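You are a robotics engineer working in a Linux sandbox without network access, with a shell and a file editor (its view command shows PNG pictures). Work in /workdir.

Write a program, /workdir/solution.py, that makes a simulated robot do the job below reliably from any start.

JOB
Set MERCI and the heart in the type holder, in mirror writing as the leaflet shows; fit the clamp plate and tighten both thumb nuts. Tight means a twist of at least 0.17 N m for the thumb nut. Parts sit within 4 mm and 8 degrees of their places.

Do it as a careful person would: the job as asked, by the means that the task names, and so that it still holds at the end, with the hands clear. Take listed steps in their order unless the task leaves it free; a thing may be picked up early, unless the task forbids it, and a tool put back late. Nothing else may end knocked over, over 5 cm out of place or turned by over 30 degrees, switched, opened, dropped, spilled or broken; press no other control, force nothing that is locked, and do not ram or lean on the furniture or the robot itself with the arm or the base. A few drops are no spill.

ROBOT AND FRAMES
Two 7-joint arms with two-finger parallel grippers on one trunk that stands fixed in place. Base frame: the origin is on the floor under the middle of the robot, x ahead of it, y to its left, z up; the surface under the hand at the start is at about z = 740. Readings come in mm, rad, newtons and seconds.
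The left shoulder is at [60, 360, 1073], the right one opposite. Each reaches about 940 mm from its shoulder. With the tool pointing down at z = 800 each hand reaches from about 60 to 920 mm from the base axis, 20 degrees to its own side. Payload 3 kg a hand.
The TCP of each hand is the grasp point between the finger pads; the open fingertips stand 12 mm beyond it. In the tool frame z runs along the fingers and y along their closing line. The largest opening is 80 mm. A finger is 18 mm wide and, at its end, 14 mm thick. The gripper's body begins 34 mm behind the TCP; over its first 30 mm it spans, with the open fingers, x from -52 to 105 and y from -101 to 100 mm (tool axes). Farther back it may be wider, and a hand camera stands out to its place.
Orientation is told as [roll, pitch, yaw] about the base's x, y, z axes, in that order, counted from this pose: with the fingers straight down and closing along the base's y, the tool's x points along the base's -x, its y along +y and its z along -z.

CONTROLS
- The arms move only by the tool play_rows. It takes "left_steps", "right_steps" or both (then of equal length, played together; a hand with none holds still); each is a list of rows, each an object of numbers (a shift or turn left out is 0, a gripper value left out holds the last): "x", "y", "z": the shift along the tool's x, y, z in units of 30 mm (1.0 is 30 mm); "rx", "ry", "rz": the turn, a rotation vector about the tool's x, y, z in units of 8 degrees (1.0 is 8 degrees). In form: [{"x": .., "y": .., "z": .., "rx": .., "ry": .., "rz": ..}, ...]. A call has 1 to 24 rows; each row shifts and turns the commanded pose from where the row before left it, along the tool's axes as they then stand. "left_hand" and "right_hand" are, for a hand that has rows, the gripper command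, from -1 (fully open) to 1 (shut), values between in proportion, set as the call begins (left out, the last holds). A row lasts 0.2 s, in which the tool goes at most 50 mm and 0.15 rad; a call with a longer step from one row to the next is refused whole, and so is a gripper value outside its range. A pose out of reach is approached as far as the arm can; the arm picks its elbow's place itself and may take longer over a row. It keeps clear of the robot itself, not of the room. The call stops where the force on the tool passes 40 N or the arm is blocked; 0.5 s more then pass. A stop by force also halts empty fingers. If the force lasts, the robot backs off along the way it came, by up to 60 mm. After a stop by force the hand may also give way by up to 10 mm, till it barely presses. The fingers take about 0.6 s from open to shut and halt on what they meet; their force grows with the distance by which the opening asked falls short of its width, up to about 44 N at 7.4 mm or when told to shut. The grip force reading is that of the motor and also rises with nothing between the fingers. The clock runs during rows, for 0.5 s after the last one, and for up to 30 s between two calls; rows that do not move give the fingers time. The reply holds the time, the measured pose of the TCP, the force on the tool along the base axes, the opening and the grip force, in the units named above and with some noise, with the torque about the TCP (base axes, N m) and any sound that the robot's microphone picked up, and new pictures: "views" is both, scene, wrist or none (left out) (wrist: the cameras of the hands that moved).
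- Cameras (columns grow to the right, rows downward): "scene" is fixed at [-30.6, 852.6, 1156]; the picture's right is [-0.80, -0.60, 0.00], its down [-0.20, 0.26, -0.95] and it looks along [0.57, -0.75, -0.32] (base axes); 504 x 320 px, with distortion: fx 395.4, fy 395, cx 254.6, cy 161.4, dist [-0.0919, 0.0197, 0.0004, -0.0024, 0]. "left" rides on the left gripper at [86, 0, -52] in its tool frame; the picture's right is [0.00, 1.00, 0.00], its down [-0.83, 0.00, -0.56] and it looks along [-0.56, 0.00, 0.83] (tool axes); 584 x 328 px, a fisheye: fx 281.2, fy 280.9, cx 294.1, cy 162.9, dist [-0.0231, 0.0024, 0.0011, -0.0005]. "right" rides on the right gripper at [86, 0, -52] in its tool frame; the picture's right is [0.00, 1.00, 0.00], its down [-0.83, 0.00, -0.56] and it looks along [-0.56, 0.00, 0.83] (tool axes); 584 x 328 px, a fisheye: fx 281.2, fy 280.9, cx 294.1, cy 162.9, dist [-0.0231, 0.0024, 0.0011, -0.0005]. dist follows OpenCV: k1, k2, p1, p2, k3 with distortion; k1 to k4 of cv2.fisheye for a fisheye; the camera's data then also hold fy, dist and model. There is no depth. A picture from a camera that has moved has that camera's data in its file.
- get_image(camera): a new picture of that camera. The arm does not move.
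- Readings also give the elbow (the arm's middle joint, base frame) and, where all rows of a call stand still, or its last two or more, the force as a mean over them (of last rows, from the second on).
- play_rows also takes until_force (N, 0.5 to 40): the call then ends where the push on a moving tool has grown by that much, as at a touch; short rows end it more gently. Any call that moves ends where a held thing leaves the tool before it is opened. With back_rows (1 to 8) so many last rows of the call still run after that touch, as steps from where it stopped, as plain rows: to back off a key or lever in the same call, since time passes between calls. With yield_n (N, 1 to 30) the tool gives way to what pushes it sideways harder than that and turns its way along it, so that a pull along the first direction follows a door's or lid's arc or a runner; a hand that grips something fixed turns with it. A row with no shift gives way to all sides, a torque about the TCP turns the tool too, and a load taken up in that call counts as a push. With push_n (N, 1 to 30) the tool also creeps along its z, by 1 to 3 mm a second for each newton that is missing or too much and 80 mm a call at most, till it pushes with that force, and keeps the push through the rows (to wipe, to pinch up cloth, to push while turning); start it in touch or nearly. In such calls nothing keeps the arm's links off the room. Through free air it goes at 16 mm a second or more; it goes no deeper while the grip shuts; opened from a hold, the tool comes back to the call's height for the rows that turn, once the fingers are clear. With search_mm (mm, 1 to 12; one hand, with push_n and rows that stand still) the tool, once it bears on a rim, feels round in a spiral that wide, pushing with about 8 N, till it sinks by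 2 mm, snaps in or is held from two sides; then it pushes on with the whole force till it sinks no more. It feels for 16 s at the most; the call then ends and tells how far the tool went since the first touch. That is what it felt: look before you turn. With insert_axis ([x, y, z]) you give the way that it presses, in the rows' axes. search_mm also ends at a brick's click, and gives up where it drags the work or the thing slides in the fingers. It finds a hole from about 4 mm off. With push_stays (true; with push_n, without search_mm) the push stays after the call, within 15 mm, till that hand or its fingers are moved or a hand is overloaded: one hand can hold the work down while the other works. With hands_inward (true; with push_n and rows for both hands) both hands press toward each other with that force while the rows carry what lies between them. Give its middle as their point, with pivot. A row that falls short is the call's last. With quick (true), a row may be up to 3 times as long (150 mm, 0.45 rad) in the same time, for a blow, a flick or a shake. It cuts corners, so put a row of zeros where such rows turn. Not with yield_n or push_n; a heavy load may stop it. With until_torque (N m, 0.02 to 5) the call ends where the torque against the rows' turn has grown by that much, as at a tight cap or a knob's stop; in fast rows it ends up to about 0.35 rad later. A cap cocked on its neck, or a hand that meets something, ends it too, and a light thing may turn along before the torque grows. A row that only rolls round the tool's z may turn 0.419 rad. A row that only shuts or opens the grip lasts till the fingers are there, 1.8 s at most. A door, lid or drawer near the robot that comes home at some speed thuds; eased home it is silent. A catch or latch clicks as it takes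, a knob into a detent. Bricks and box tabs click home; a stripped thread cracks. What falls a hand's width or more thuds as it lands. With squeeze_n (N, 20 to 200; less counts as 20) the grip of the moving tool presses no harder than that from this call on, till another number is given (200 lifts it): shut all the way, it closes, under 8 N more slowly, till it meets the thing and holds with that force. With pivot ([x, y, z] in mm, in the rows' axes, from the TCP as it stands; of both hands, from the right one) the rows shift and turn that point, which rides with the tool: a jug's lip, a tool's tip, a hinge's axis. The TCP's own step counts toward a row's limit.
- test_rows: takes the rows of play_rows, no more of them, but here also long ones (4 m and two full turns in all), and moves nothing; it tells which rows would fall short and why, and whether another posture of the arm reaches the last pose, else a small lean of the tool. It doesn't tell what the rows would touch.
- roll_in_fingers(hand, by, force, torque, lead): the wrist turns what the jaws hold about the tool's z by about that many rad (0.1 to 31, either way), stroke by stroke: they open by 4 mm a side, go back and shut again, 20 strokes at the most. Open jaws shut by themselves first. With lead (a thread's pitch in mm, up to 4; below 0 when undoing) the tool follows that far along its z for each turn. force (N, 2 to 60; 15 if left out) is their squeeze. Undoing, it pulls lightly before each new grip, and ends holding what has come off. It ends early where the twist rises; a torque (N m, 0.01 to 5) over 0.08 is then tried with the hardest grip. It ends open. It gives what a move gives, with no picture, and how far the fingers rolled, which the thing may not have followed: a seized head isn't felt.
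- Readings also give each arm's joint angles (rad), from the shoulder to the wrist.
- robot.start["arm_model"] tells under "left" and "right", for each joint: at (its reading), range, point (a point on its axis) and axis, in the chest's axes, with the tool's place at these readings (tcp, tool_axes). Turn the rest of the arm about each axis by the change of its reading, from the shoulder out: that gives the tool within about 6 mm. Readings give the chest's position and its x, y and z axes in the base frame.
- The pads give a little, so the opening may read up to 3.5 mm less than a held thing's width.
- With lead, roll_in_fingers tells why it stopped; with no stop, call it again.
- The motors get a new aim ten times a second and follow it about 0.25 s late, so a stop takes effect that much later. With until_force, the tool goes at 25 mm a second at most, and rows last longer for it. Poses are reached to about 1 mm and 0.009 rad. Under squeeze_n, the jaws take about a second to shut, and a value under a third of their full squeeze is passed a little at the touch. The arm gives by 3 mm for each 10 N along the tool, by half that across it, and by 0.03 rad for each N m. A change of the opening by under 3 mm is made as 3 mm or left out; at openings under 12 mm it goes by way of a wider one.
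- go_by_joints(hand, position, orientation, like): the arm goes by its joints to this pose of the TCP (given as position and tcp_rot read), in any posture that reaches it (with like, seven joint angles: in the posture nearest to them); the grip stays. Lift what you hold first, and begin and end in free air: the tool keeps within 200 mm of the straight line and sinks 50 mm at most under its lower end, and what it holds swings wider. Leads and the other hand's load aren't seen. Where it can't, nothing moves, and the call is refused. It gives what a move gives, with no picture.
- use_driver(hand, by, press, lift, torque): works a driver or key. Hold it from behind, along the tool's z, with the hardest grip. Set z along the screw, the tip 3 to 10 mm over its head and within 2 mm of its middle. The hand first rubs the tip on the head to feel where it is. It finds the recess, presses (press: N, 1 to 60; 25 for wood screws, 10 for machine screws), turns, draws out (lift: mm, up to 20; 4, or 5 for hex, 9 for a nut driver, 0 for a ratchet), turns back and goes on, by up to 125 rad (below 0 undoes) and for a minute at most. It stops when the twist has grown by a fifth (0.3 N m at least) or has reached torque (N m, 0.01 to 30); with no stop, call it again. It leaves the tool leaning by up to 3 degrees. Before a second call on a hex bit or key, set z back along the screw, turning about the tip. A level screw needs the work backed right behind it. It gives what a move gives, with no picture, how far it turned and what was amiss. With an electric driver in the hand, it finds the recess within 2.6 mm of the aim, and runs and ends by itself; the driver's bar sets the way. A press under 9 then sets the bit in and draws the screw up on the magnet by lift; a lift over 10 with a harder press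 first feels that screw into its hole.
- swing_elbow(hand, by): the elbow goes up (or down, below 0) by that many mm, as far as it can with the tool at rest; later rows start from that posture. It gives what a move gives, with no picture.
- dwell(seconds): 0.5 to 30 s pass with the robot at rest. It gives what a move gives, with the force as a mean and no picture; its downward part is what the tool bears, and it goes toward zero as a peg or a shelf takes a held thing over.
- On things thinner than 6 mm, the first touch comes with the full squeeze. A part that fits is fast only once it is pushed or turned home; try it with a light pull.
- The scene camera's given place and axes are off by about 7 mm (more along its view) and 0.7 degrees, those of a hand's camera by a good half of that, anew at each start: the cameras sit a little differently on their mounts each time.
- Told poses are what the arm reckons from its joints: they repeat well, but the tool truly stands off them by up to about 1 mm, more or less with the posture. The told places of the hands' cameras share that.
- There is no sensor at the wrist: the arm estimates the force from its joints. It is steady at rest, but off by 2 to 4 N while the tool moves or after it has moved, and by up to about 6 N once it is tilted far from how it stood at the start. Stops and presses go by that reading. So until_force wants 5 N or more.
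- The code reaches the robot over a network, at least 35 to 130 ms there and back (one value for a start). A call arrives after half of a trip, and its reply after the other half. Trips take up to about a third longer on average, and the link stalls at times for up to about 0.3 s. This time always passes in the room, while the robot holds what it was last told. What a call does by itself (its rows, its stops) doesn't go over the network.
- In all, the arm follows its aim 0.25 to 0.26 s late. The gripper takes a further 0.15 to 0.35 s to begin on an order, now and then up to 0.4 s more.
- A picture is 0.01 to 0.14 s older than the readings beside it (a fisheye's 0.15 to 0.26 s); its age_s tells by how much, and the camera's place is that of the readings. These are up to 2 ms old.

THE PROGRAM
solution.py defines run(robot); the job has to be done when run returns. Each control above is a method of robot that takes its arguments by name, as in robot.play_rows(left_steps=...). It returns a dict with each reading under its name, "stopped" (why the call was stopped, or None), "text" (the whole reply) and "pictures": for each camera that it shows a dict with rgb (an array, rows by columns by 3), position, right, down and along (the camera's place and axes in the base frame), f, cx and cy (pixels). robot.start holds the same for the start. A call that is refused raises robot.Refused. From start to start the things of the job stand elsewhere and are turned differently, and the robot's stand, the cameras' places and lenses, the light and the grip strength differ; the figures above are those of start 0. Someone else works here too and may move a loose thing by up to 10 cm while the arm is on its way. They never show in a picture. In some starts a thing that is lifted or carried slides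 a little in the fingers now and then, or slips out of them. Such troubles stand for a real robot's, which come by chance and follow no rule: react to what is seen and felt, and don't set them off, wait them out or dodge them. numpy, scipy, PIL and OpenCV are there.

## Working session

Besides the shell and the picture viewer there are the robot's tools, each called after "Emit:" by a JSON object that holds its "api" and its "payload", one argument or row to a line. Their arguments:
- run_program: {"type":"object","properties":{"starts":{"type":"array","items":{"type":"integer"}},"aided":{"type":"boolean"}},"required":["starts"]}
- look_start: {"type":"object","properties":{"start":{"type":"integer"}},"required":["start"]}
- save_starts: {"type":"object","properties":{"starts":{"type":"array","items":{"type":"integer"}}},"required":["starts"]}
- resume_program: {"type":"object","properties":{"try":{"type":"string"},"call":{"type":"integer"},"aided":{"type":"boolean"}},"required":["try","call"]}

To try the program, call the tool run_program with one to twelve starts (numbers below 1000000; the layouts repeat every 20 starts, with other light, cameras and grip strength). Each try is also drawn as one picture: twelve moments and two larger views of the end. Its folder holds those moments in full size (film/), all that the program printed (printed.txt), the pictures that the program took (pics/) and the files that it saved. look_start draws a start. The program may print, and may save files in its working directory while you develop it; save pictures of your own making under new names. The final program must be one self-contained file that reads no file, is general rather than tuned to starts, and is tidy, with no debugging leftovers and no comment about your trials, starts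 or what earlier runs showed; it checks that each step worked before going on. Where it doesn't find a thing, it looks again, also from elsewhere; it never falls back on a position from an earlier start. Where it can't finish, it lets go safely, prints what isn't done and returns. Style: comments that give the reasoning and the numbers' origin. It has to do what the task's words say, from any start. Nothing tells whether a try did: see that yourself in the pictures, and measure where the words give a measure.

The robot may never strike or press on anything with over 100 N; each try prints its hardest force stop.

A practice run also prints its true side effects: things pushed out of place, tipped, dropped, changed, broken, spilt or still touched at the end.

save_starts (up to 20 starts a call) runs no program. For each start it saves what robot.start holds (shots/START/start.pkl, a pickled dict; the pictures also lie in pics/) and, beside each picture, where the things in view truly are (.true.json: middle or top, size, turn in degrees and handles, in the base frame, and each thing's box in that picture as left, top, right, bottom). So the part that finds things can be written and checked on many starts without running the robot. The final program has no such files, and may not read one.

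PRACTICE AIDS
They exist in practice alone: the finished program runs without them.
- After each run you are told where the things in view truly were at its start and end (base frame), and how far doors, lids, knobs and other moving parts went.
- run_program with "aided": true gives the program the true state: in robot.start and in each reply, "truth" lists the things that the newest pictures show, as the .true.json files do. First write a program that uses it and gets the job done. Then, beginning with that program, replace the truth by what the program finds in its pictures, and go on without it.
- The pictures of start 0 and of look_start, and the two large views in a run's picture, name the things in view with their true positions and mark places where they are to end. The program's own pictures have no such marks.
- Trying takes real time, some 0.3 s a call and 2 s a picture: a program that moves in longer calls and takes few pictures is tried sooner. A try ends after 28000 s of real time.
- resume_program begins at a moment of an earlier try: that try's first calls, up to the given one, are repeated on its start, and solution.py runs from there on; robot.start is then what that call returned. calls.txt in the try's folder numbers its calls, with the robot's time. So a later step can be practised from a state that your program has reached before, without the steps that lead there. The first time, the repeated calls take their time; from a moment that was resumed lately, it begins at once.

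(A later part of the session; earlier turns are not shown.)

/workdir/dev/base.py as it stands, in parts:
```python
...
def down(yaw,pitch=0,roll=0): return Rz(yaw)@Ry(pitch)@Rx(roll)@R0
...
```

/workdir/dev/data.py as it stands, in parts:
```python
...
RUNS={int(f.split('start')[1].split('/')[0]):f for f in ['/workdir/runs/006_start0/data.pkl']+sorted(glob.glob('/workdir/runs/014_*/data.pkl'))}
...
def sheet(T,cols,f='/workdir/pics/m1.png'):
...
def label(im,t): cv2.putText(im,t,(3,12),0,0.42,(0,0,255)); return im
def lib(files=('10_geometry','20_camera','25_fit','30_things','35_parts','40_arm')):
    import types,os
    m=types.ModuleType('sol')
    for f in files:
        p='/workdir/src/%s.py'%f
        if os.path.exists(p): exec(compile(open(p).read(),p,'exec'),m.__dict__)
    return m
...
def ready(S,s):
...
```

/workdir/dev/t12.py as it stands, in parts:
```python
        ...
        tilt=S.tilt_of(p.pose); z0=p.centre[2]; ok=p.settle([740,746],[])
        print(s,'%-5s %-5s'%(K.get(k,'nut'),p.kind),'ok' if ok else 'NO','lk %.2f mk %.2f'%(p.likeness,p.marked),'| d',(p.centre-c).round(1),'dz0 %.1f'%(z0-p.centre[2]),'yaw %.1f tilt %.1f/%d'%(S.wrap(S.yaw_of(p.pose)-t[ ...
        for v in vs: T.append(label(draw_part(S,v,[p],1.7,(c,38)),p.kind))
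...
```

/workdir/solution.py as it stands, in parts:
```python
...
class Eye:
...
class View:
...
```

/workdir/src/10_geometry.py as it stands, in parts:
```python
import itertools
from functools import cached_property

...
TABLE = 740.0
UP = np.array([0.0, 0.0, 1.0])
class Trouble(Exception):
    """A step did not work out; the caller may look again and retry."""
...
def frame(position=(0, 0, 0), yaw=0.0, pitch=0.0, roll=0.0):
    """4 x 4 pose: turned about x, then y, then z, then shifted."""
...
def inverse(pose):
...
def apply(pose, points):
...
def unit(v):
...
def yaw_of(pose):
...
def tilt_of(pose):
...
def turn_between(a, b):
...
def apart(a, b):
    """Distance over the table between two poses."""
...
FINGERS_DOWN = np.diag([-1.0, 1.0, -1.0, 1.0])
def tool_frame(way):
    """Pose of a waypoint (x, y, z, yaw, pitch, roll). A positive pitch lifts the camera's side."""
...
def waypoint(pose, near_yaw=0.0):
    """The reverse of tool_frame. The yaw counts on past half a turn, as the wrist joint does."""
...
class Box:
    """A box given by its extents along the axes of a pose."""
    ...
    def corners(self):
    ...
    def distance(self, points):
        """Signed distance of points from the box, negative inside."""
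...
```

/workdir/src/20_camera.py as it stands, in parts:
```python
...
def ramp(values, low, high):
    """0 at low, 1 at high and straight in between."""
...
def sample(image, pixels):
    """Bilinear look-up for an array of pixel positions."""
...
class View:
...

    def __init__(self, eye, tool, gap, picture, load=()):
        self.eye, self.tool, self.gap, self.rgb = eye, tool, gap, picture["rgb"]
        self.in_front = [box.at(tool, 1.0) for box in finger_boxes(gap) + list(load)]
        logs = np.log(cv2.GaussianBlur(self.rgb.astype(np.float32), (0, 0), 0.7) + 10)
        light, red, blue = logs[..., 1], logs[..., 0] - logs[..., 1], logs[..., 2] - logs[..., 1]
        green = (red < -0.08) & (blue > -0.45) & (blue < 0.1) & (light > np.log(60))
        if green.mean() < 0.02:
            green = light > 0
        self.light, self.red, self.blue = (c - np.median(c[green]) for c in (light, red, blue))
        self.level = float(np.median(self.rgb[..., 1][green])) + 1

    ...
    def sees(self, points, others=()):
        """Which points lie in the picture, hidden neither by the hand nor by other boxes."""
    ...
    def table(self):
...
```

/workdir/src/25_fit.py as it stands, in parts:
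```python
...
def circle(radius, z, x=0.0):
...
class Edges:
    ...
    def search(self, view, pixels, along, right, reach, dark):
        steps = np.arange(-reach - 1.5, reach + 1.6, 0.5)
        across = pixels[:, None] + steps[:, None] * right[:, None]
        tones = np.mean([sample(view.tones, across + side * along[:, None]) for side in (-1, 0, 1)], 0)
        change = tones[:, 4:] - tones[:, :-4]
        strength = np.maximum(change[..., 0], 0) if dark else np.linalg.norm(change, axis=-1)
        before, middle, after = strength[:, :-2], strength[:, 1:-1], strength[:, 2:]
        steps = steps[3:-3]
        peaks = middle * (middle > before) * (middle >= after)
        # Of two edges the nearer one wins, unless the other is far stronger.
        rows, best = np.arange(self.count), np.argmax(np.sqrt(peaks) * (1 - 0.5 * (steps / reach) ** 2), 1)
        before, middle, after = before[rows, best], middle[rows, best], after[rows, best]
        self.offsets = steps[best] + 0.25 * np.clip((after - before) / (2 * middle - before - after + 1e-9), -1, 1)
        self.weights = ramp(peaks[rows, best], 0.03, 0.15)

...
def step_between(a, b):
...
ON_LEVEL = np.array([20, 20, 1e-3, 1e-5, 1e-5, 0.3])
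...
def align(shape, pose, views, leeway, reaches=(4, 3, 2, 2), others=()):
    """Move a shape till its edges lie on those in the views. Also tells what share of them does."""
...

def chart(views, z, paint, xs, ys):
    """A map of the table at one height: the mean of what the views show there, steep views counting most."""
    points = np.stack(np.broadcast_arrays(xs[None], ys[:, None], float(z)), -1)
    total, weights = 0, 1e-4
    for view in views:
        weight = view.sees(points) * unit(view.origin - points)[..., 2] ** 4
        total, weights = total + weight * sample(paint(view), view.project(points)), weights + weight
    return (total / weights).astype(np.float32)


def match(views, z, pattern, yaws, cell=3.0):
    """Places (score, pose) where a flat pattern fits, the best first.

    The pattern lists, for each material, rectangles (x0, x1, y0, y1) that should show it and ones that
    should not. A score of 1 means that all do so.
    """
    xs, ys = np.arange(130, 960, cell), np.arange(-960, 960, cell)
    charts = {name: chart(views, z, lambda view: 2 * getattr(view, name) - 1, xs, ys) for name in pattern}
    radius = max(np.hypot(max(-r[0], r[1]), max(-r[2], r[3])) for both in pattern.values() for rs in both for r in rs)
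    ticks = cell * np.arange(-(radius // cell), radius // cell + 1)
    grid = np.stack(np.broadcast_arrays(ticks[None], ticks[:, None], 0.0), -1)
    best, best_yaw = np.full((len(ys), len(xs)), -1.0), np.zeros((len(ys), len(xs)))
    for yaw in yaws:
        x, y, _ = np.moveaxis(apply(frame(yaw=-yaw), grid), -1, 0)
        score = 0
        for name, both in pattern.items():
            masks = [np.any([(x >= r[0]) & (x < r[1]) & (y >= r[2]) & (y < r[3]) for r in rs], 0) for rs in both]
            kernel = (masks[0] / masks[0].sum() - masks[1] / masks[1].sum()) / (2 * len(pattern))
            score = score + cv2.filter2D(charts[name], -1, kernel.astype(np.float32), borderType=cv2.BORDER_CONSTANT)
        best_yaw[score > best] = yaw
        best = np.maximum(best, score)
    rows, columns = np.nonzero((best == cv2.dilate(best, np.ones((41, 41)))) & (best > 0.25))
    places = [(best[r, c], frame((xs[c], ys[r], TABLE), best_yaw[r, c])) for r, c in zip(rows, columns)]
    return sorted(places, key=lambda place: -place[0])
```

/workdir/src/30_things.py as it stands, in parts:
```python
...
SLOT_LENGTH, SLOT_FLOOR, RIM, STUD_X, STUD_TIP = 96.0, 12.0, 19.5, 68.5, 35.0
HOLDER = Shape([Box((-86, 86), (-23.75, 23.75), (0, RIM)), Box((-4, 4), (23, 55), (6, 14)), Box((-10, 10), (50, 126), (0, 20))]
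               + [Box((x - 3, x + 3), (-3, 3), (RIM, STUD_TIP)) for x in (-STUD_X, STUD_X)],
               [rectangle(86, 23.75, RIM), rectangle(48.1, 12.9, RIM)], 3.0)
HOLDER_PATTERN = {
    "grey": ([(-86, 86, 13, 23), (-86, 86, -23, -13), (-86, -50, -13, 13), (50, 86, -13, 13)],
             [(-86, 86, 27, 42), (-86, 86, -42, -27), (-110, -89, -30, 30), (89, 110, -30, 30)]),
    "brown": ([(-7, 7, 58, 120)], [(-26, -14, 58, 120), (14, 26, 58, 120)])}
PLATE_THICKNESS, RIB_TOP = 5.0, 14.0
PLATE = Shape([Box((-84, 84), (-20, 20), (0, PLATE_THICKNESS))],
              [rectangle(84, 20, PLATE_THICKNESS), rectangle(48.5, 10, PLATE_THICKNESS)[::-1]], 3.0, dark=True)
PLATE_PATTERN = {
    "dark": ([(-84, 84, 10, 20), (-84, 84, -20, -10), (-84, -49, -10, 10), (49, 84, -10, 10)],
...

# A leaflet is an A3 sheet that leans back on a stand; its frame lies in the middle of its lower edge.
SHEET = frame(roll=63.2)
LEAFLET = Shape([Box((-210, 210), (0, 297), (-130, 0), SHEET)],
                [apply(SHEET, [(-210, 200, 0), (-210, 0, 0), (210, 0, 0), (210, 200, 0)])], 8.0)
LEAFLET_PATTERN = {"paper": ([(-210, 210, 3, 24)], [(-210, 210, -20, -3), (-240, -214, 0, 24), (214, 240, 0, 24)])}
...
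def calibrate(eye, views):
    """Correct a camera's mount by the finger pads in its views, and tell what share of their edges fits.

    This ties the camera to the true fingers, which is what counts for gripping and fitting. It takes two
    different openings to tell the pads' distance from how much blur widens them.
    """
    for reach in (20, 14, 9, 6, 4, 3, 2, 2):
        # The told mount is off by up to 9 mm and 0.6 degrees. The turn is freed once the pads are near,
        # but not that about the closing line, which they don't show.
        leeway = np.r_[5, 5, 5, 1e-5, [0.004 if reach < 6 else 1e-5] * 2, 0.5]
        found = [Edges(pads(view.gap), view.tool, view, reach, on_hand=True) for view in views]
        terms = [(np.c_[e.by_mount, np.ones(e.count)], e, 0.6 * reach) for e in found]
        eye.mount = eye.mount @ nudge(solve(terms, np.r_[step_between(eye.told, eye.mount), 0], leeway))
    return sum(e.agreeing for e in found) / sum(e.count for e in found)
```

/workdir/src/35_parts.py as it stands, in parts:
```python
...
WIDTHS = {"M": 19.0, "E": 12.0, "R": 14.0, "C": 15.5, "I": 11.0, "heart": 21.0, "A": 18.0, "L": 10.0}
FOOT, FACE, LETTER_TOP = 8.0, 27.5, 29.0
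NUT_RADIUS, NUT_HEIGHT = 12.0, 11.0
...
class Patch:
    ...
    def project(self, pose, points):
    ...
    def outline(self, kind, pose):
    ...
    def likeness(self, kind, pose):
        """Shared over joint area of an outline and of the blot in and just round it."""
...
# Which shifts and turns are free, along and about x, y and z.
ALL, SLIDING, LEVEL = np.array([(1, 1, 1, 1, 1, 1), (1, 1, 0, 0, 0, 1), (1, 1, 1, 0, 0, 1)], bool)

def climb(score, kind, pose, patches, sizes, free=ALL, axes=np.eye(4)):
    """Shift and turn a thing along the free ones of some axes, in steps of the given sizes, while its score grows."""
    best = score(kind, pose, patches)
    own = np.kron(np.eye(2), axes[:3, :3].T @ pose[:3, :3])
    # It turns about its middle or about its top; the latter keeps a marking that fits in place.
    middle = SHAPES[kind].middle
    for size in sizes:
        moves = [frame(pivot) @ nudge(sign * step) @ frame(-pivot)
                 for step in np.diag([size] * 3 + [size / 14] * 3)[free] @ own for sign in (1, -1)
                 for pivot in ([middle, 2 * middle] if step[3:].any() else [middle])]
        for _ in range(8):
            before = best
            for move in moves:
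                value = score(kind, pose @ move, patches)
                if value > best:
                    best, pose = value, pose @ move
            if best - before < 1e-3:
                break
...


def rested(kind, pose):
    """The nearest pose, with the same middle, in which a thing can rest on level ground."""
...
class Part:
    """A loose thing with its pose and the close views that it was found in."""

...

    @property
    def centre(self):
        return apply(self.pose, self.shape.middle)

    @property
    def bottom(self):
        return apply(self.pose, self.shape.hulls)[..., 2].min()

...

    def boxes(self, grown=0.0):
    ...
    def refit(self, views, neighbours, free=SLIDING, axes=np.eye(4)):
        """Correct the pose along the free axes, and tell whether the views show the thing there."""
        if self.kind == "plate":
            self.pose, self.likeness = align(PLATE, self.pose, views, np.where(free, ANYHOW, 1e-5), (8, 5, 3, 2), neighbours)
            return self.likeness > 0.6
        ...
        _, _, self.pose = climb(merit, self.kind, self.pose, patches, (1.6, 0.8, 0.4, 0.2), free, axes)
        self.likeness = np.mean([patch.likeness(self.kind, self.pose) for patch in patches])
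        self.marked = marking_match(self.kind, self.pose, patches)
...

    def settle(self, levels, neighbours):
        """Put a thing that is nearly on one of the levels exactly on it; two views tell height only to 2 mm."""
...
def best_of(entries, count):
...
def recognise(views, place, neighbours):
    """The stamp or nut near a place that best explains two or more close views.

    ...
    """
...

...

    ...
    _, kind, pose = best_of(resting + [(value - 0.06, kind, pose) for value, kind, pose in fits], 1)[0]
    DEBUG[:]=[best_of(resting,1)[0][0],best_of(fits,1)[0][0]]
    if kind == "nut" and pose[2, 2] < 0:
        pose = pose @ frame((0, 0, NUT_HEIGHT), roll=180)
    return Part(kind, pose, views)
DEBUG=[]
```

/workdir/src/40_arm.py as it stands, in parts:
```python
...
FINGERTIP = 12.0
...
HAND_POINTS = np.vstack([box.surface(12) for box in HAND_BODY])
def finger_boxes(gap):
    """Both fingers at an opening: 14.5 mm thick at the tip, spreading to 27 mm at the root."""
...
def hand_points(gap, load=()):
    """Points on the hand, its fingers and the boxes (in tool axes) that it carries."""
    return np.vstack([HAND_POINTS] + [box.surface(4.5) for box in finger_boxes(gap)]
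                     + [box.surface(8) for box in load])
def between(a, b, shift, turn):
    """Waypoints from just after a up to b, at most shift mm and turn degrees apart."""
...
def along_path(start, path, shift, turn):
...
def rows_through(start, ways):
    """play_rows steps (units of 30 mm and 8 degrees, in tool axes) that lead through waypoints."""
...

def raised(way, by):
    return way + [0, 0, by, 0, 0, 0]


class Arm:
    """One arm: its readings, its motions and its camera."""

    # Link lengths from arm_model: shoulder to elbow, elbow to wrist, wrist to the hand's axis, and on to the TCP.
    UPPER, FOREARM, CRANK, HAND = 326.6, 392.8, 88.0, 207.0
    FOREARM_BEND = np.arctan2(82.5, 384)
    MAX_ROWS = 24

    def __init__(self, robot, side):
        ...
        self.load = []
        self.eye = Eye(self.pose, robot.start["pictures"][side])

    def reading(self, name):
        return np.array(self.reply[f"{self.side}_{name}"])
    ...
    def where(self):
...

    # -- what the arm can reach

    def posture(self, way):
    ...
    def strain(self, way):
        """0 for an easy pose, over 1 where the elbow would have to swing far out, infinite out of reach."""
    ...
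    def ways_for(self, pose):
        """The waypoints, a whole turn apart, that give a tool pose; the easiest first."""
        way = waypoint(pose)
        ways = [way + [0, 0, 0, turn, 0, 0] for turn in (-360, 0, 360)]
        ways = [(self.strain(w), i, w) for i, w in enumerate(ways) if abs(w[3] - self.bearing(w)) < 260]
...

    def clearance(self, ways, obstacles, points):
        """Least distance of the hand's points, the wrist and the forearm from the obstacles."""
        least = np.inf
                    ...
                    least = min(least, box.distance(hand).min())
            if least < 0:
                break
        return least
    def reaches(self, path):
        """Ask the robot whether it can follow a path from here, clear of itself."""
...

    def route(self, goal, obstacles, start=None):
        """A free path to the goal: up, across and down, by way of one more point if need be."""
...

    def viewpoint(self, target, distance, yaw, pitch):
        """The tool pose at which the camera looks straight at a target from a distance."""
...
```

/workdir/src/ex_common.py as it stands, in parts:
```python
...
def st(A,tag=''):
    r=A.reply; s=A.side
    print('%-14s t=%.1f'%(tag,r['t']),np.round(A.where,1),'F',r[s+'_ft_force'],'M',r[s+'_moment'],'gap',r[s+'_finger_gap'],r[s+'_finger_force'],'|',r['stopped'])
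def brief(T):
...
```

```bash
cd /workdir; python3 - <<'E'
p='src/20_camera.py'; s=open(p).read()
s=s.replace("def __init__(self, eye, tool, gap, picture, load=()):","def __init__(self, eye, tool, gap, picture):").replace("for box in finger_boxes(gap) + list(load)]","for box in finger_boxes(gap)]")
open(p,'w').write(s)
p='src/25_fit.py'; s=open(p).read()
s=s.replace('''def chart(views, z, paint, xs, ys):
    """A map of the table at one height: the mean of what the views show there, steep views counting most."""
    points = np.stack(np.broadcast_arrays(xs[None], ys[:, None], float(z)), -1)
    total, weights = 0, 1e-4
    for view in views:
        weight = view.sees(points) * unit(view.origin - points)[..., 2] ** 4
        total, weights = total + weight * sample(paint(view), view.project(points)), weights + weight
    return (total / weights).astype(np.float32)


def match(views, z, pattern, yaws, cell=3.0):
''','''CELL = 3.0


def grid(x, y, z):
    """Points CELL apart over a rectangle; rows run along x."""
    return np.stack(np.broadcast_arrays(np.arange(*x, CELL)[None], np.arange(*y, CELL)[:, None], float(z)), -1)


def chart(views, points, material):
    """A map of where the views show a material, from 1 (all do) to -1 (none does). Steep views count most."""
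    total, weights = 0, 1e-4
    for view in views:
        weight = view.sees(points) * unit(view.origin - points)[..., 2] ** 4
        total, weights = total + weight * (2 * sample(getattr(view, material), view.project(points)) - 1), weights + weight
    return (total / weights).astype(np.float32)


def peaks(score, least, spacing):
    """Indices of the local maxima of a map that reach a least value, the highest first."""
    tops = (score == cv2.dilate(score, np.ones((2 * int(spacing / CELL) + 1,) * 2))) & (score > least)
    return sorted(zip(*np.nonzero(tops)), key=lambda index: -score[index])


def match(views, points, pattern, yaws):
''')
a=s.index("    xs, ys = np.arange(130, 960, cell)")
s=s[:a]+'''    charts = {material: chart(views, points, material) for material in pattern}
    radius = max(np.hypot(max(-r[0], r[1]), max(-r[2], r[3])) for both in pattern.values() for rs in both for r in rs)
    radius -= radius % CELL
    around = grid((-radius, radius + 1), (-radius, radius + 1), 0)
    best, best_yaw = np.full(points.shape[:2], -1.0), np.zeros(points.shape[:2])
    for yaw in yaws:
        x, y, _ = np.moveaxis(apply(frame(yaw=-yaw), around), -1, 0)
        score = 0
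        for material, both in pattern.items():
            masks = [np.any([(x >= r[0]) & (x < r[1]) & (y >= r[2]) & (y < r[3]) for r in rs], 0) for rs in both]
            kernel = (masks[0] / masks[0].sum() - masks[1] / masks[1].sum()) / (2 * len(pattern))
            score = score + cv2.filter2D(charts[material], -1, kernel.astype(np.float32), borderType=cv2.BORDER_CONSTANT)
        best_yaw[score > best] = yaw
        best = np.maximum(best, score)
    return [(best[at], frame((*points[at][:2], TABLE), best_yaw[at])) for at in peaks(best, 0.25, 60)]
'''
s=s.replace("        peaks = middle * (middle > before) * (middle >= after)","        crests = middle * (middle > before) * (middle >= after)").replace("np.argmax(np.sqrt(peaks)","np.argmax(np.sqrt(crests)").replace("ramp(peaks[rows, best]","ramp(crests[rows, best]")
open(p,'w').write(s)
p='src/30_things.py'; s=open(p).read()
a=s.index("PLATE_PATTERN = {"); b=s.index("# A leaflet")
s=s[:a]+'''# The plate is black, but grey where it mirrors a lamp.
PLATE_PATTERN = dict.fromkeys(("dark", "grey"), (
    [(-84, 84, 10, 20), (-84, 84, -20, -10), (-84, -49, -10, 10), (49, 84, -10, 10)],
    [(-44, 44, -6, 6), (-84, 84, 25, 33), (-84, 84, -33, -25), (-100, -88, -20, 20), (88, 100, -20, 20)]))

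'''+s[b:]
open(p,'w').write(s)
p='src/35_parts.py'; s=open(p).read()
s=s.replace("    DEBUG[:]=[best_of(resting,1)[0][0],best_of(fits,1)[0][0]]\n","").replace("DEBUG=[]\n","")
s=s.replace("self.likeness = np.mean([patch.likeness(self.kind, self.pose) for patch in patches])","self.likeness = min(patch.likeness(self.kind, self.pose) for patch in patches)")
open(p,'w').write(s)
p='dev/t12.py'; s=open(p).read()
s=s.replace("'gain %.2f'%(S.DEBUG[1]-S.DEBUG[0]),","")
open(p,'w').write(s)
p='dev/data.py'; s=open(p).read()
s=s.replace("'35_parts','40_arm')","'35_parts','40_arm','50_bench','60_grips','70_job')")
open(p,'w').write(s)
E
cat > src/50_bench.py <<'E'

# ----------------------------------------------------------------------------- the table

BOARD = TABLE + 6                                       # the top of the type board and of the plate's rest
LEVELS = (TABLE, BOARD, TABLE + SLOT_FLOOR, TABLE + RIM)


def distance_from(boxes, points):
    return np.min([box.distance(points) for box in boxes] + [np.full(np.shape(points)[:-1], np.inf)], 0)


def doubtful(views, points):
    """How many points may lie inside something: they show in the views, but never against the table or over a board."""
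    seen, free = np.zeros((2, len(points)), bool)
    for view in views if len(points) else ():
        here, pixels = view.sees(points), view.project(points)
        seen |= here
        free |= here & (sample(view.table, pixels) + sample(view.wood, pixels) * (points[:, 2] > BOARD + 0.5) > 0.5)
    return int(np.sum(seen & ~free))


class Bench:
    """What is known of the table and of the things on it."""

    def __init__(self, views):
        self.views = views          # the latest survey
        self.holder = None
        self.fitted = {}            # the parts in the holder, each with its pose in the holder's frame
        self.loose = []             # the other parts that have been recognised
        self.spots = []             # places with something of brass that has not been looked at closely
        points = grid((120, 600), (-500, 500), TABLE)
        self.front = points[0, np.argmax(np.median(chart(views, points, "table"), 0) > 0), 0]
        # The table is 700 mm deep. A wall stands behind it, and reels 60 mm high along its last 130 mm.
        self.fixtures = [Box((self.front + depth, 1500), (-1500, 1500), (0, top))
                         for depth, top in ((-10, TABLE), (555, TABLE + 70), (680, 2000))]
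        self.leaflets = []
        for score, pose in match(views, grid((self.front + 250, self.front + 560), (-1150, 1150), TABLE),
                                 LEAFLET_PATTERN, np.arange(-130, -49, 2.5)):
            if score > 0.5 and all(apart(pose, other) > 400 for other in self.leaflets):
                self.leaflets.append(align(LEAFLET, pose, views, ON_LEVEL)[0])
        self.fixtures += [box for pose in self.leaflets for box in LEAFLET.at(pose, 14)]

    def area(self, z):
        return grid((self.front - 20, self.front + 600), (-800, 800), z)

    def move_holder(self, pose):
        self.holder = pose
        for part, seat in self.fitted.items():
            part.pose = pose @ seat

    def parts(self, but=None, grown=0.0):
        return [box for part in [*self.fitted, *self.loose] if part is not but for box in part.boxes(grown)]

    def neighbours(self, place, but=None):
        """The boxes of known things that can show right beside a place."""
        return [box for box in self.parts(but, 0.8) + HOLDER.at(self.holder, 1.0)[1:3] if box.distance(place) < 80]

    def obstacles(self, but=None, margin=2.0):
        unknown = [Box((-16, 16), (-16, 16), (0, 36), frame((*spot[:2], TABLE))) for spot in self.spots]
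        holder = [] if self.holder is None else HOLDER.at(self.holder, margin)
        return self.fixtures + holder + self.parts(but, margin) + unknown

    def holder_places(self):
        return [pose for _, pose in match(self.views, self.area(TABLE + 16), HOLDER_PATTERN, range(0, 360, 5))[:3]]

    def plate_places(self):
        """Where the plate may be, the likeliest first: on its rest, on the table or on top of the stamps."""
        places = [(score, frame((0, 0, z)) @ pose) for z in (RIB_TOP, 0, SLOT_FLOOR + LETTER_TOP)
                  for score, pose in match(self.views, self.area(TABLE + z + PLATE_THICKNESS), PLATE_PATTERN, range(0, 180, 5))[:2]]
        return [pose for _, pose in best_of(places, 4)]

    def find_spots(self):
        """List the small yellow things in the survey, and forget the parts that are no longer where they were."""
        radius = np.linalg.norm(grid((-27, 28), (-27, 28), 0), axis=-1)
        disc, ring = radius < 7, (radius > 20) & (radius < 28)
        kernel = (disc / disc.sum() - ring / ring.sum()).astype(np.float32) / 2
        known = HOLDER.at(self.holder)[1:3] + [box for part in self.fitted for box in part.boxes() if part.kind != "plate"]
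        spots = []
        # The lower plane cuts whatever lies on the table or on a board, the upper one what lies on the holder.
        for z in (TABLE + 10, TABLE + 27):
            points = self.area(z)
            yellow = chart(self.views, points, "yellow")
            yellow[distance_from(known, points) < 5 + (z > BOARD + 10) * 8] = -1
            score = cv2.filter2D(yellow, -1, kernel, borderType=cv2.BORDER_REPLICATE)
            for at in peaks(score, 0.4, 12):
                place = points[at]
                if distance_from(self.fixtures[1:], place) > 5 and all(np.hypot(*(place - s)[:2]) > 17 for s in spots):
                    spots.append(place)

        def meet(part, spot):
            return np.hypot(*(part.centre - spot)[:2]) < 9

        self.loose = [part for part in self.loose if part.kind == "plate" or any(meet(part, spot) for spot in spots)]
        self.spots = [spot for spot in spots if not any(meet(part, spot) for part in self.loose if part.kind != "plate")]
        self.spots.sort(key=lambda spot: np.linalg.norm(spot - self.holder[:3, 3]))

    def free_places(self, near, but):
        """Places on the bare table with room all round, some way apart, the nearest to a point first."""
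        points = self.area(TABLE)
        things = [box for box in self.obstacles(but) if box is not self.fixtures[0]]
        bare = (chart(self.views, points, "table") > 0.3) & (distance_from(things, points + 10 * UP) > 0)
        if but is not None:
            bare |= distance_from(but.boxes(), points + 5 * UP) < 20
        room = CELL * cv2.distanceTransform(np.pad(bare, 1).astype(np.uint8), cv2.DIST_L2, 5)[1:-1, 1:-1]
        score = np.minimum(room, 75) - 0.12 * np.linalg.norm(points - near, axis=-1) - 1000 * (room < 45)
        places = []
        while len(places) < 8 and score.max() > -500:
            places.append(points[np.unravel_index(np.argmax(score), score.shape)])
            score[np.linalg.norm(points - places[-1], axis=-1) < 70] = -1000
        return places
E
cat > dev/t14.py <<'E'
import sys,time; sys.path.insert(0,'dev')
from data import *
S=lib(); T=[]
for s in [int(a) for a in sys.argv[1:]] or RUNS:
    d,V=ready(S,s); vs=[v for v in V if v.name.startswith('survey')]; t0=time.time()
    B=S.Bench(vs); t1=time.time(); H=B.holder_places(); B.move_holder(S.align(S.HOLDER,H[0],vs,S.ON_LEVEL)[0]); t2=time.time(); P=B.plate_places(); t3=time.time(); B.find_spots(); t4=time.time(); F=B.free_places(B.holder[:3,3],None)
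    print(s,'front',B.front,'leaf',[l[:2,3].round() for l in B.leaflets],'plate',[p[:3,3].round() for p in P],d['truth']['clamp plate']['centre'],np.diff([t0,t1,t2,t3,t4,time.time()]).round(1))
    for k,t in d['truth'].items():
        if 'stamp' in k or 'nut' in k:
            e=min(np.hypot(*(sp-t['centre'])[:2]) for sp in B.spots)
            if e>4: print('   miss',k,e)
    Pt=S.grid((100,1000),(-900,900),745)
    class W: pass
    im=np.zeros(Pt.shape,np.uint8)
    for c in range(3):
        for v in vs: v.ch=v.rgb[...,2-c].astype(np.float32)
        im[...,c]=((S.chart(vs,Pt,'ch')+1)/2).clip(0,255)
    im=np.ascontiguousarray(im.transpose(1,0,2)[::-1,::-1]); px=lambda p:(int((899-p[1])/3),int((999-p[0])/3))
    for i,sp in enumerate(B.spots): cv2.circle(im,px(sp),7,(0,0,255) if sp[2]<755 else (255,0,255))
    for f in F: cv2.circle(im,px(f),3,(255,0,0),-1)
    for sh,poses in ((S.HOLDER,[B.holder]),(S.PLATE,P[:1]),(S.LEAFLET,B.leaflets)):
        for pose in poses:
            for p in S.apply(pose,sh.points): cv2.circle(im,px(p),0,(0,0,255))
    T.append(label(im,str(s)))
sheet(T,3)
E
python3 dev/t14.py
```

```text
0 front 255.0 leaf [array([618.,  24.]), array([646., 880.]), array([ 610., -775.])] plate [array([ 400., -194.,  754.]), array([ 400., -197.,  740.]), array([ 400., -182.,  781.]), array([427., 100., 754.])] [399.0, -195.0, 756.0] [1.3 2.2 5.5 1.5 1. ]
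   miss letter r stamp 4.47213595499958
11 front 306.0 leaf [array([714.,  79.]), array([700., 919.]), array([ 662., -725.])] plate [array([ 595., -164.,  754.]), array([ 601., -167.,  740.]), array([ 580., -173.,  781.]), array([568.,  34., 754.])] [593.0, -164.0, 756.0] [1.1 1.9 4.8 1.3 0.9]
   miss thumb nut[28, -7, 62] 74.67261881037788
14 front 357.0 leaf [array([751., 770.]), array([745.,  17.]), array([ 713., -875.])] plate [array([ 562., -332.,  754.]), array([ 568., -335.,  740.]), array([ 550., -329.,  781.]), array([550., -92., 754.])] [561.0, -331.0, 756.0] [1.  1.9 4.5 1.2 1. ]
   miss letter m stamp 59.20304046246274
16 front 354.0 leaf [array([748., 817.]), array([750.,  67.]), array([ 712., -827.])] plate [array([ 541., -248.,  754.]), array([ 547., -248.,  740.]), array([ 529., -248.,  781.]), array([502., -65., 754.])] [542.0, -246.0, 756.0] [1.1 2.  4.6 1.2 0.9]
18 front 306.0 leaf [array([709.,  45.]), array([701., 876.]), array([ 662., -774.])] plate [array([ 451., -200.,  754.]), array([ 454., -203.,  740.]), array([ 448., -203.,  781.]), array([493.,   4., 754.])] [451.0, -201.0, 756.0] [1.  1.9 4.4 1.2 0.9]
2 front 405.0 leaf [array([798., -90.]), array([804., 668.]), array([ 764., -975.])] plate [array([ 598., -410.,  754.]), array([ 607., -416.,  740.]), array([ 580., -401.,  781.]), array([583., -95., 754.])] [596.0, -409.0, 756.0] [1.1 2.  4.6 1.3 0.9]
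   miss heart stamp 4.47213595499958
   miss letter i stamp 6.708203932499369
   miss letter c stamp 5.0
   miss letter a stamp 6.324555320336759
   miss letter l stamp 5.656854249492381
5 front 402.0 leaf [array([804., 676.]), array([ 784., -118.]), array([ 755., -962.])] plate [array([ 700., -386.,  754.]), array([ 712., -389.,  740.]), array([ 676., -383.,  781.]), array([ 631., -188.,  754.])] [706.0, -389.0, 756.0] [1.  1.9 4.4 1.2 0.8]
   miss thumb nut[45, -22, 62] 4.242640687119285
6 front 252.0 leaf [array([ 645., -158.]), array([646., 720.]), array([ 608., -918.])] plate [array([ 511., -374.,  754.]), array([ 514., -377.,  740.]), array([ 499., -368.,  781.]), array([361., -83., 754.])] [513.0, -375.0, 756.0] [1.1 1.9 4.5 1.2 0.8]
   miss letter c stamp 6.4031242374328485
   miss letter m stamp 4.47213595499958
   miss thumb nut[47, -20, 62] 5.0
7 front 207.0 leaf [array([ 593., -105.]), array([599., 777.]), array([ 558., -871.])] plate [array([ 373., -305.,  754.]), array([ 373., -311.,  740.]), array([ 370., -299.,  781.]), array([265., -77., 754.])] [372.0, -304.0, 756.0] [1.  1.8 4.3 1.2 0.9]
   miss letter e stamp 5.656854249492381
   miss letter a stamp 5.385164807134504
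```

View /workdir/pics/m1.png

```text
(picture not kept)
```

```bash
cd /workdir; ls src; python3 - <<'E'
p='src/50_bench.py'; s=open(p).read()
s=s.replace('''        for z in (TABLE + 10, TABLE + 27):
            points = self.area(z)
            yellow = chart(self.views, points, "yellow")
            yellow[distance_from(known, points) < 5 + (z > BOARD + 10) * 8] = -1
            score = cv2.filter2D(yellow, -1, kernel, borderType=cv2.BORDER_REPLICATE)
            for at in peaks(score, 0.4, 12):
                place = points[at]
                if distance_from(self.fixtures[1:], place) > 5 and all(np.hypot(*(place - s)[:2]) > 17 for s in spots):
                    spots.append(place)

        def meet(part, spot):
            return np.hypot(*(part.centre - spot)[:2]) < 9
''','''        for z, reach in ((TABLE + 10, np.inf), (TABLE + 27, 15), (TABLE + 47, 35)):
            points = self.area(z)
            yellow = chart(self.views, points, "yellow")
            yellow[distance_from(known, points) < 0.25 * (z - TABLE) + 3] = -1
            score = cv2.filter2D(yellow, -1, kernel, borderType=cv2.BORDER_REPLICATE)
            for at in peaks(score, 0.4, 12):
                place = points[at]
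                if HOLDER.at(self.holder)[0].distance(place) < reach and distance_from(self.fixtures[1:], place) > 5 \\
                        and all(np.hypot(*(place - spot)[:2]) > 17 for spot in spots):
                    spots.append(place)

        def meet(part, spot):
            return np.hypot(*(part.centre - spot)[:2]) < 12
''')
s=s.replace("((TABLE + 10, np.inf), (TABLE + 27, 15), (TABLE + 47, 35))","((TABLE + 10, np.inf), (TABLE + 27, 15))")
open(p,'w').write(s)
E
cat src/50_bench.py | sed -n 60,100p
```

```text
10_geometry.py
20_camera.py
25_fit.py
30_things.py
35_parts.py
40_arm.py
50_bench.py
collect.py
ex1.py
ex2.py
ex3.py
ex_common.py
tmp_view.py
        holder = [] if self.holder is None else HOLDER.at(self.holder, margin)
        return self.fixtures + holder + self.parts(but, margin) + unknown

    def holder_places(self):
        return [pose for _, pose in match(self.views, self.area(TABLE + 16), HOLDER_PATTERN, range(0, 360, 5))[:3]]

    def plate_places(self):
        """Where the plate may be, the likeliest first: on its rest, on the table or on top of the stamps."""
        places = [(score, frame((0, 0, z)) @ pose) for z in (RIB_TOP, 0, SLOT_FLOOR + LETTER_TOP)
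                  for score, pose in match(self.views, self.area(TABLE + z + PLATE_THICKNESS), PLATE_PATTERN, range(0, 180, 5))[:2]]
        return [pose for _, pose in best_of(places, 4)]

    def find_spots(self):
        """List the small yellow things in the survey, and forget the parts that are no longer where they were."""
        radius = np.linalg.norm(grid((-27, 28), (-27, 28), 0), axis=-1)
        disc, ring = radius < 7, (radius > 20) & (radius < 28)
        kernel = (disc / disc.sum() - ring / ring.sum()).astype(np.float32) / 2
        known = HOLDER.at(self.holder)[1:3] + [box for part in self.fitted for box in part.boxes() if part.kind != "plate"]
        spots = []
        # The lower plane cuts whatever lies on the table or on a board, the upper one what lies on the holder.
        for z, reach in ((TABLE + 10, np.inf), (TABLE + 27, 15)):
            points = self.area(z)
            yellow = chart(self.views, points, "yellow")
            yellow[distance_from(known, points) < 0.25 * (z - TABLE) + 3] = -1
            score = cv2.filter2D(yellow, -1, kernel, borderType=cv2.BORDER_REPLICATE)
            for at in peaks(score, 0.4, 12):
                place = points[at]
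                if HOLDER.at(self.holder)[0].distance(place) < reach and distance_from(self.fixtures[1:], place) > 5 \
                        and all(np.hypot(*(place - spot)[:2]) > 17 for spot in spots):
                    spots.append(place)

        def meet(part, spot):
            return np.hypot(*(part.centre - spot)[:2]) < 12

        self.loose = [part for part in self.loose if part.kind == "plate" or any(meet(part, spot) for spot in spots)]
        self.spots = [spot for spot in spots if not any(meet(part, spot) for part in self.loose if part.kind != "plate")]
        self.spots.sort(key=lambda spot: np.linalg.norm(spot - self.holder[:3, 3]))

    def free_places(self, near, but):
        """Places on the bare table with room all round, some way apart, the nearest to a point first."""
        points = self.area(TABLE)
```

```bash
cd /workdir; python3 - <<'E'
p='src/10_geometry.py'; s=open(p).read()
s=s.replace("from functools import cached_property","from functools import cache, cached_property")
open(p,'w').write(s)

p='src/35_parts.py'; s=open(p).read()
s=s.replace("np.where(free, ANYHOW, 1e-5), (8, 5, 3, 2), neighbours)","np.where(free, ANYHOW, 1e-5), (14, 9, 5, 3, 2), neighbours)")
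s=s.replace("np.diag([size] * 3 + [size / 14] * 3)[free] @ own","np.diag([size] * 3 + [size / 14] * 3)[np.array(free, bool)] @ own")
s=s.replace("ALL, SLIDING, LEVEL = np.array([(1, 1, 1, 1, 1, 1), (1, 1, 0, 0, 0, 1), (1, 1, 1, 0, 0, 1)], bool)","ALL, SLIDING, LEVEL = (1, 1, 1, 1, 1, 1), (1, 1, 0, 0, 0, 1), (1, 1, 1, 0, 0, 1)")
open(p,'w').write(s)

p='src/40_arm.py'; s=open(p).read()
s=s.replace('''def raised(way, by):
    return way + [0, 0, by, 0, 0, 0]
''','''def raised(way, by):
    return way + [0, 0, by, 0, 0, 0]


def turned(way, by):
    return way + [0, 0, 0, by, 0, 0]


def lifted(way, points, extra=0.0):
    """A waypoint raised till the hand's points pass over all but the leaflets: a stamp in the holder is 41 mm high."""
    return raised(way, max(0, TABLE + 48 + extra - apply(tool_frame(way), points)[:, 2].min()))
''')
s=s.replace("ways = [way + [0, 0, 0, turn, 0, 0] for turn in (-360, 0, 360)]","ways = [turned(way, by) for by in (-360, 0, 360)]")
a=s.index("    def route(self"); b=s.index("    def viewpoint(")
s=s[:a]+'''    def route(self, start, goal, obstacles, points):
        """Free paths to a goal, the shortest first: up, across and down, by way of one more point if need be."""
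        if self.clearance([goal], obstacles, points) < 0:
            return
        options = []
        for extra in (0, 70, 160, 290):
            a, b = lifted(start, points, extra), lifted(goal, points, extra)
            options.append([a, b])
            for dx, dy in itertools.product((0, -70, 70, -150, 150), (0, -120, 120)):
                via = (a + b) / 2 + [dx, dy, 0, 0, 0, 0]
                options.append([a, via, b])
                options.append([a, np.r_[via[:3], a[3:]], np.r_[via[:3], b[3:]], b])

        def length(path):
            ways = np.array([start] + path + [goal])
            return np.linalg.norm(np.diff(ways[:, :3], axis=0), axis=1).sum() + 30 * len(path)

        allowed = max(1.0, self.strain(start), self.strain(goal)) + 0.8
        # The start itself may be a little too near to something that has been seen since.
        least = min(0, self.clearance([start], obstacles, points))
        for path in sorted(options, key=length):
            ways = along_path(path[0], path[1:], 30, 12)
            if max(map(self.strain, ways)) <= allowed and self.clearance(ways, obstacles, points, least) >= least:
                yield [w for w, before in zip(path, [start] + path) if np.abs(w - before).max() > 0.01] + [goal]

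    def path_to(self, goal, obstacles, then=()):
        """A free path from here that the robot agrees to follow, along with some further waypoints."""
        paths = self.route(self.aim, goal, obstacles, self.points)
        return next((path for path in itertools.islice(paths, 6) if self.reaches(path + list(then))), None)

    # -- motions

    def call(self, control, **arguments):
        try:
            self.reply = getattr(self.robot, control)(**arguments)
        except self.robot.Refused as refusal:
            raise Trouble(f"the robot refused a call ({refusal})")
        return self.reply["stopped"]

    def play(self, rows, **options):
        return self.call("play_rows", **{f"{self.side}_steps": rows}, **options)

    def spread(self, opening, **options):
        """Move the fingers and wait for them."""
        if opening != self.opening:
            self.opening = opening
            self.play([{}], **{f"{self.side}_hand": 1 - opening / 40}, **options)

    def move(self, path, shift=40.0, look=False):
        """Follow waypoints through free air; with look, end at rest and return the camera's view."""
        ways = along_path(self.aim, path, shift, min(8.0, shift / 2))
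        # A picture is up to 0.26 s old and the arm 0.25 s late: one more row lets both catch up.
        ways += ways[-1:] * look
        for first in range(0, len(ways), self.MAX_ROWS):
            part = ways[first:first + self.MAX_ROWS]
            last = first + self.MAX_ROWS >= len(ways)
            stopped = self.play(rows_through(self.aim, part), **({"views": "wrist"} if look and last else {}))
            self.aim = part[-1]
            miss = self.where - self.aim
            if stopped or np.linalg.norm(miss[:3]) > 6 or np.abs(miss[3:]).max() > 3:
                self.aim = self.where
                raise Trouble(f"the {self.side} arm did not get where it was sent ({stopped})")
        # The robot does not tell its commanded pose. Poses scatter evenly about it, so a running
        # mean of the misses keeps the two from drifting apart after stops.
        self.aim = self.aim + 0.25 * miss
        return View(self.eye, self.pose, self.gap, self.reply["pictures"][self.side]) if look else None

    def follow(self, path, look=False):
        return self.move(path, 25.0 if self.load else 45.0, look)

    def go(self, goal, obstacles, look=False):
        path = self.path_to(goal, obstacles)
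        if path is None:
            raise Trouble(f"the {self.side} arm has no free way")
        return self.follow(path, look)

    def press(self, goal, shift=2.0, force=6.0):
        """Creep toward a goal till something resists, and tell how far short of it the tool is.

        The force estimate wanders by up to 4 N; short rows keep the overshoot of a stop to a few N.
        """
        ways = between(self.aim, goal, shift, 3.0)
        for first in range(0, len(ways), self.MAX_ROWS):
            part = ways[first:first + self.MAX_ROWS]
            if self.play(rows_through(self.aim, part), until_force=force):
                self.aim = self.where
                break
            self.aim = part[-1]
        return float(np.linalg.norm(self.where[:3] - goal[:3]))

    def rise(self, extra=0.0, look=False):
        """Go straight up, clear of the things on the table."""
        return self.move([lifted(self.aim, self.points, extra)], 15.0, look)

'''+s[b:]
s=s.replace('''    def clearance(self, ways, obstacles, points):
        """Least distance of the hand's points, the wrist and the forearm from the obstacles."""''','''    def clearance(self, ways, obstacles, points, give_up=0.0):
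        """Least distance of the hand's points, the wrist and the forearm from the obstacles."""''').replace("            if least < 0:\n                break","            if least < give_up:\n                break")
s=s.replace('''    # -- what the arm can reach
''','''    @property
    def points(self):
        return hand_points(self.gap, self.load)

    # -- what the arm can reach
''')
s=s.replace('''        self.eye = Eye(self.pose, robot.start["pictures"][side])
''','''        self.eye = Eye(self.pose, robot.start["pictures"][side])
        self.calibrated = False
''')
open(p,'w').write(s)

p='src/50_bench.py'; s=open(p).read()
a=s.index("    def find_spots(self):")
s=s[:a]+'''    def find_spots(self):
        """Forget the parts that the survey no longer shows in their place, and list the other small yellow things."""
        self.loose = [part for part in self.loose
                      if part.kind == "plate" or chart(self.views, part.centre[None, None], "part")[0, 0] > 0]
        known = HOLDER.at(self.holder)[1:3]
        known += [box for part in [*self.fitted, *self.loose] if part.kind != "plate" for box in part.boxes()]
        radius = np.linalg.norm(grid((-27, 28), (-27, 28), 0), axis=-1)
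        disc, ring = radius < 7, (radius > 20) & (radius < 28)
        kernel = (disc / disc.sum() - ring / ring.sum()).astype(np.float32) / 2
        self.spots, self.clutter = [], []
        # The lower plane cuts whatever lies on the table or on a board, the upper one what lies on the holder.
        for z, reach in ((TABLE + 10, 620), (TABLE + 27, 15)):
            points = self.area(z)
            yellow = chart(self.views, points, "yellow")
            yellow[distance_from(known, points) < 8] = -1
            for at in peaks(cv2.filter2D(yellow, -1, kernel, borderType=cv2.BORDER_REPLICATE), 0.4, 12):
                place = points[at]
                if HOLDER.at(self.holder)[0].distance(place) < reach and distance_from(self.fixtures[1:], place) > -4 \\
                        and all(np.hypot(*(place - spot)[:2]) > 17 for spot in self.spots):
                    self.spots.append(place)
        self.spots.sort(key=lambda spot: np.linalg.norm(spot - self.holder[:3, 3]))

    def free_places(self):
        """Places on the bare table with room all round for the hand, some way apart, near the holder first."""
        points = self.area(TABLE)
        things = self.obstacles()[1:] + [box for pose in self.leaflets for box in LEAFLET.at(pose, 60)]
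        bare = (chart(self.views, points, "table") > 0.3) & (distance_from(things, points + 10 * UP) > 0)
        room = CELL * cv2.distanceTransform(np.pad(bare, 1).astype(np.uint8), cv2.DIST_L2, 5)[1:-1, 1:-1]
        score = np.minimum(room, 75) - 0.1 * np.linalg.norm(points - self.holder[:3, 3], axis=-1) - 1000 * (room < 42)
        places = []
        while len(places) < 10 and score.max() > -500:
            places.append(points[np.unravel_index(np.argmax(score), score.shape)])
            score[np.linalg.norm(points - places[-1], axis=-1) < 70] = -1000
        return places
'''
s=s.replace('''        self.spots = []             # places with something of brass that has not been looked at closely
''','''        self.spots = []             # places with something of brass that has not been looked at closely
        self.clutter = []           # and those where it was neither a stamp nor a nut
''')
s=s.replace('''for spot in self.spots]
        holder =''','''for spot in self.spots + self.clutter]
        holder =''')
open(p,'w').write(s)
E
cat > src/60_grips.py <<'E'

# ----------------------------------------------------------------------------- grips

# The fingers open this much wider than a thing: its place is known to about 1 mm.
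PLAY = 9.0


@cache
def grip_places(kind, yaw, pitch, flush):
    """For a turn of the tool in a thing's frame: where the TCP may be, each place's cost, and the width gripped.

    A stamp is held by its body, clear of its foot. With flush, the fingers also stay behind its +x side,
    so that it can go right up to the stamp before it.
    """
    if kind in WIDTHS and yaw % 180 == 0:
        half, low, high, width = WIDTHS[kind] / 2, FOOT, FACE, 18.0
        keep_off = [(x, 0, FOOT + 2) for x in np.linspace(-half, half, 15)]
        keep_off += flush * [(half - 0.7, 0, z) for z in np.arange(FOOT, LETTER_TOP + 1)]
    else:
        half, low, high, width = {"nut": (4, 0, NUT_HEIGHT, 2 * NUT_RADIUS), "plate": (4, 0, PLATE_THICKNESS, 40.0)} \
            .get(kind) or (9, 0, FACE, WIDTHS[kind])
        keep_off = []
    places = np.array([(x, 0, z) for x in np.arange(-14, 14.1, 0.5) for z in np.arange(0, 40, 0.5)])
    axes = (frame(pitch=pitch) @ FINGERS_DOWN)[:3, :3]

    def under_finger(points, length):
        x, _, z = np.moveaxis((np.reshape(points, (-1, 3)) @ axes)[None] - (places @ axes)[:, None], -1, 0)
        return (np.abs(x) < 9) & (z < FINGERTIP) & (z > FINGERTIP - length)

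    ticks = (np.arange(10) + 0.5) / 10
    face = [(half * (2 * u - 1), 0, low + (high - low) * v) for u in ticks for v in ticks]
    area = under_finger(face, 18).mean(1) * 2 * half * (high - low)
    # 150 mm2 of pad hold any of the things safely; then the middle is best, and high is better than low.
    cost = 3 * ramp(area, 150, 0) + 0.03 * np.abs(places[:, 0]) - 0.002 * places[:, 2]
    order = [i for i in np.argsort(cost) if area[i] > 22]
    order = np.array(order)[~under_finger(keep_off, 46).any(1)[order]] if order else []
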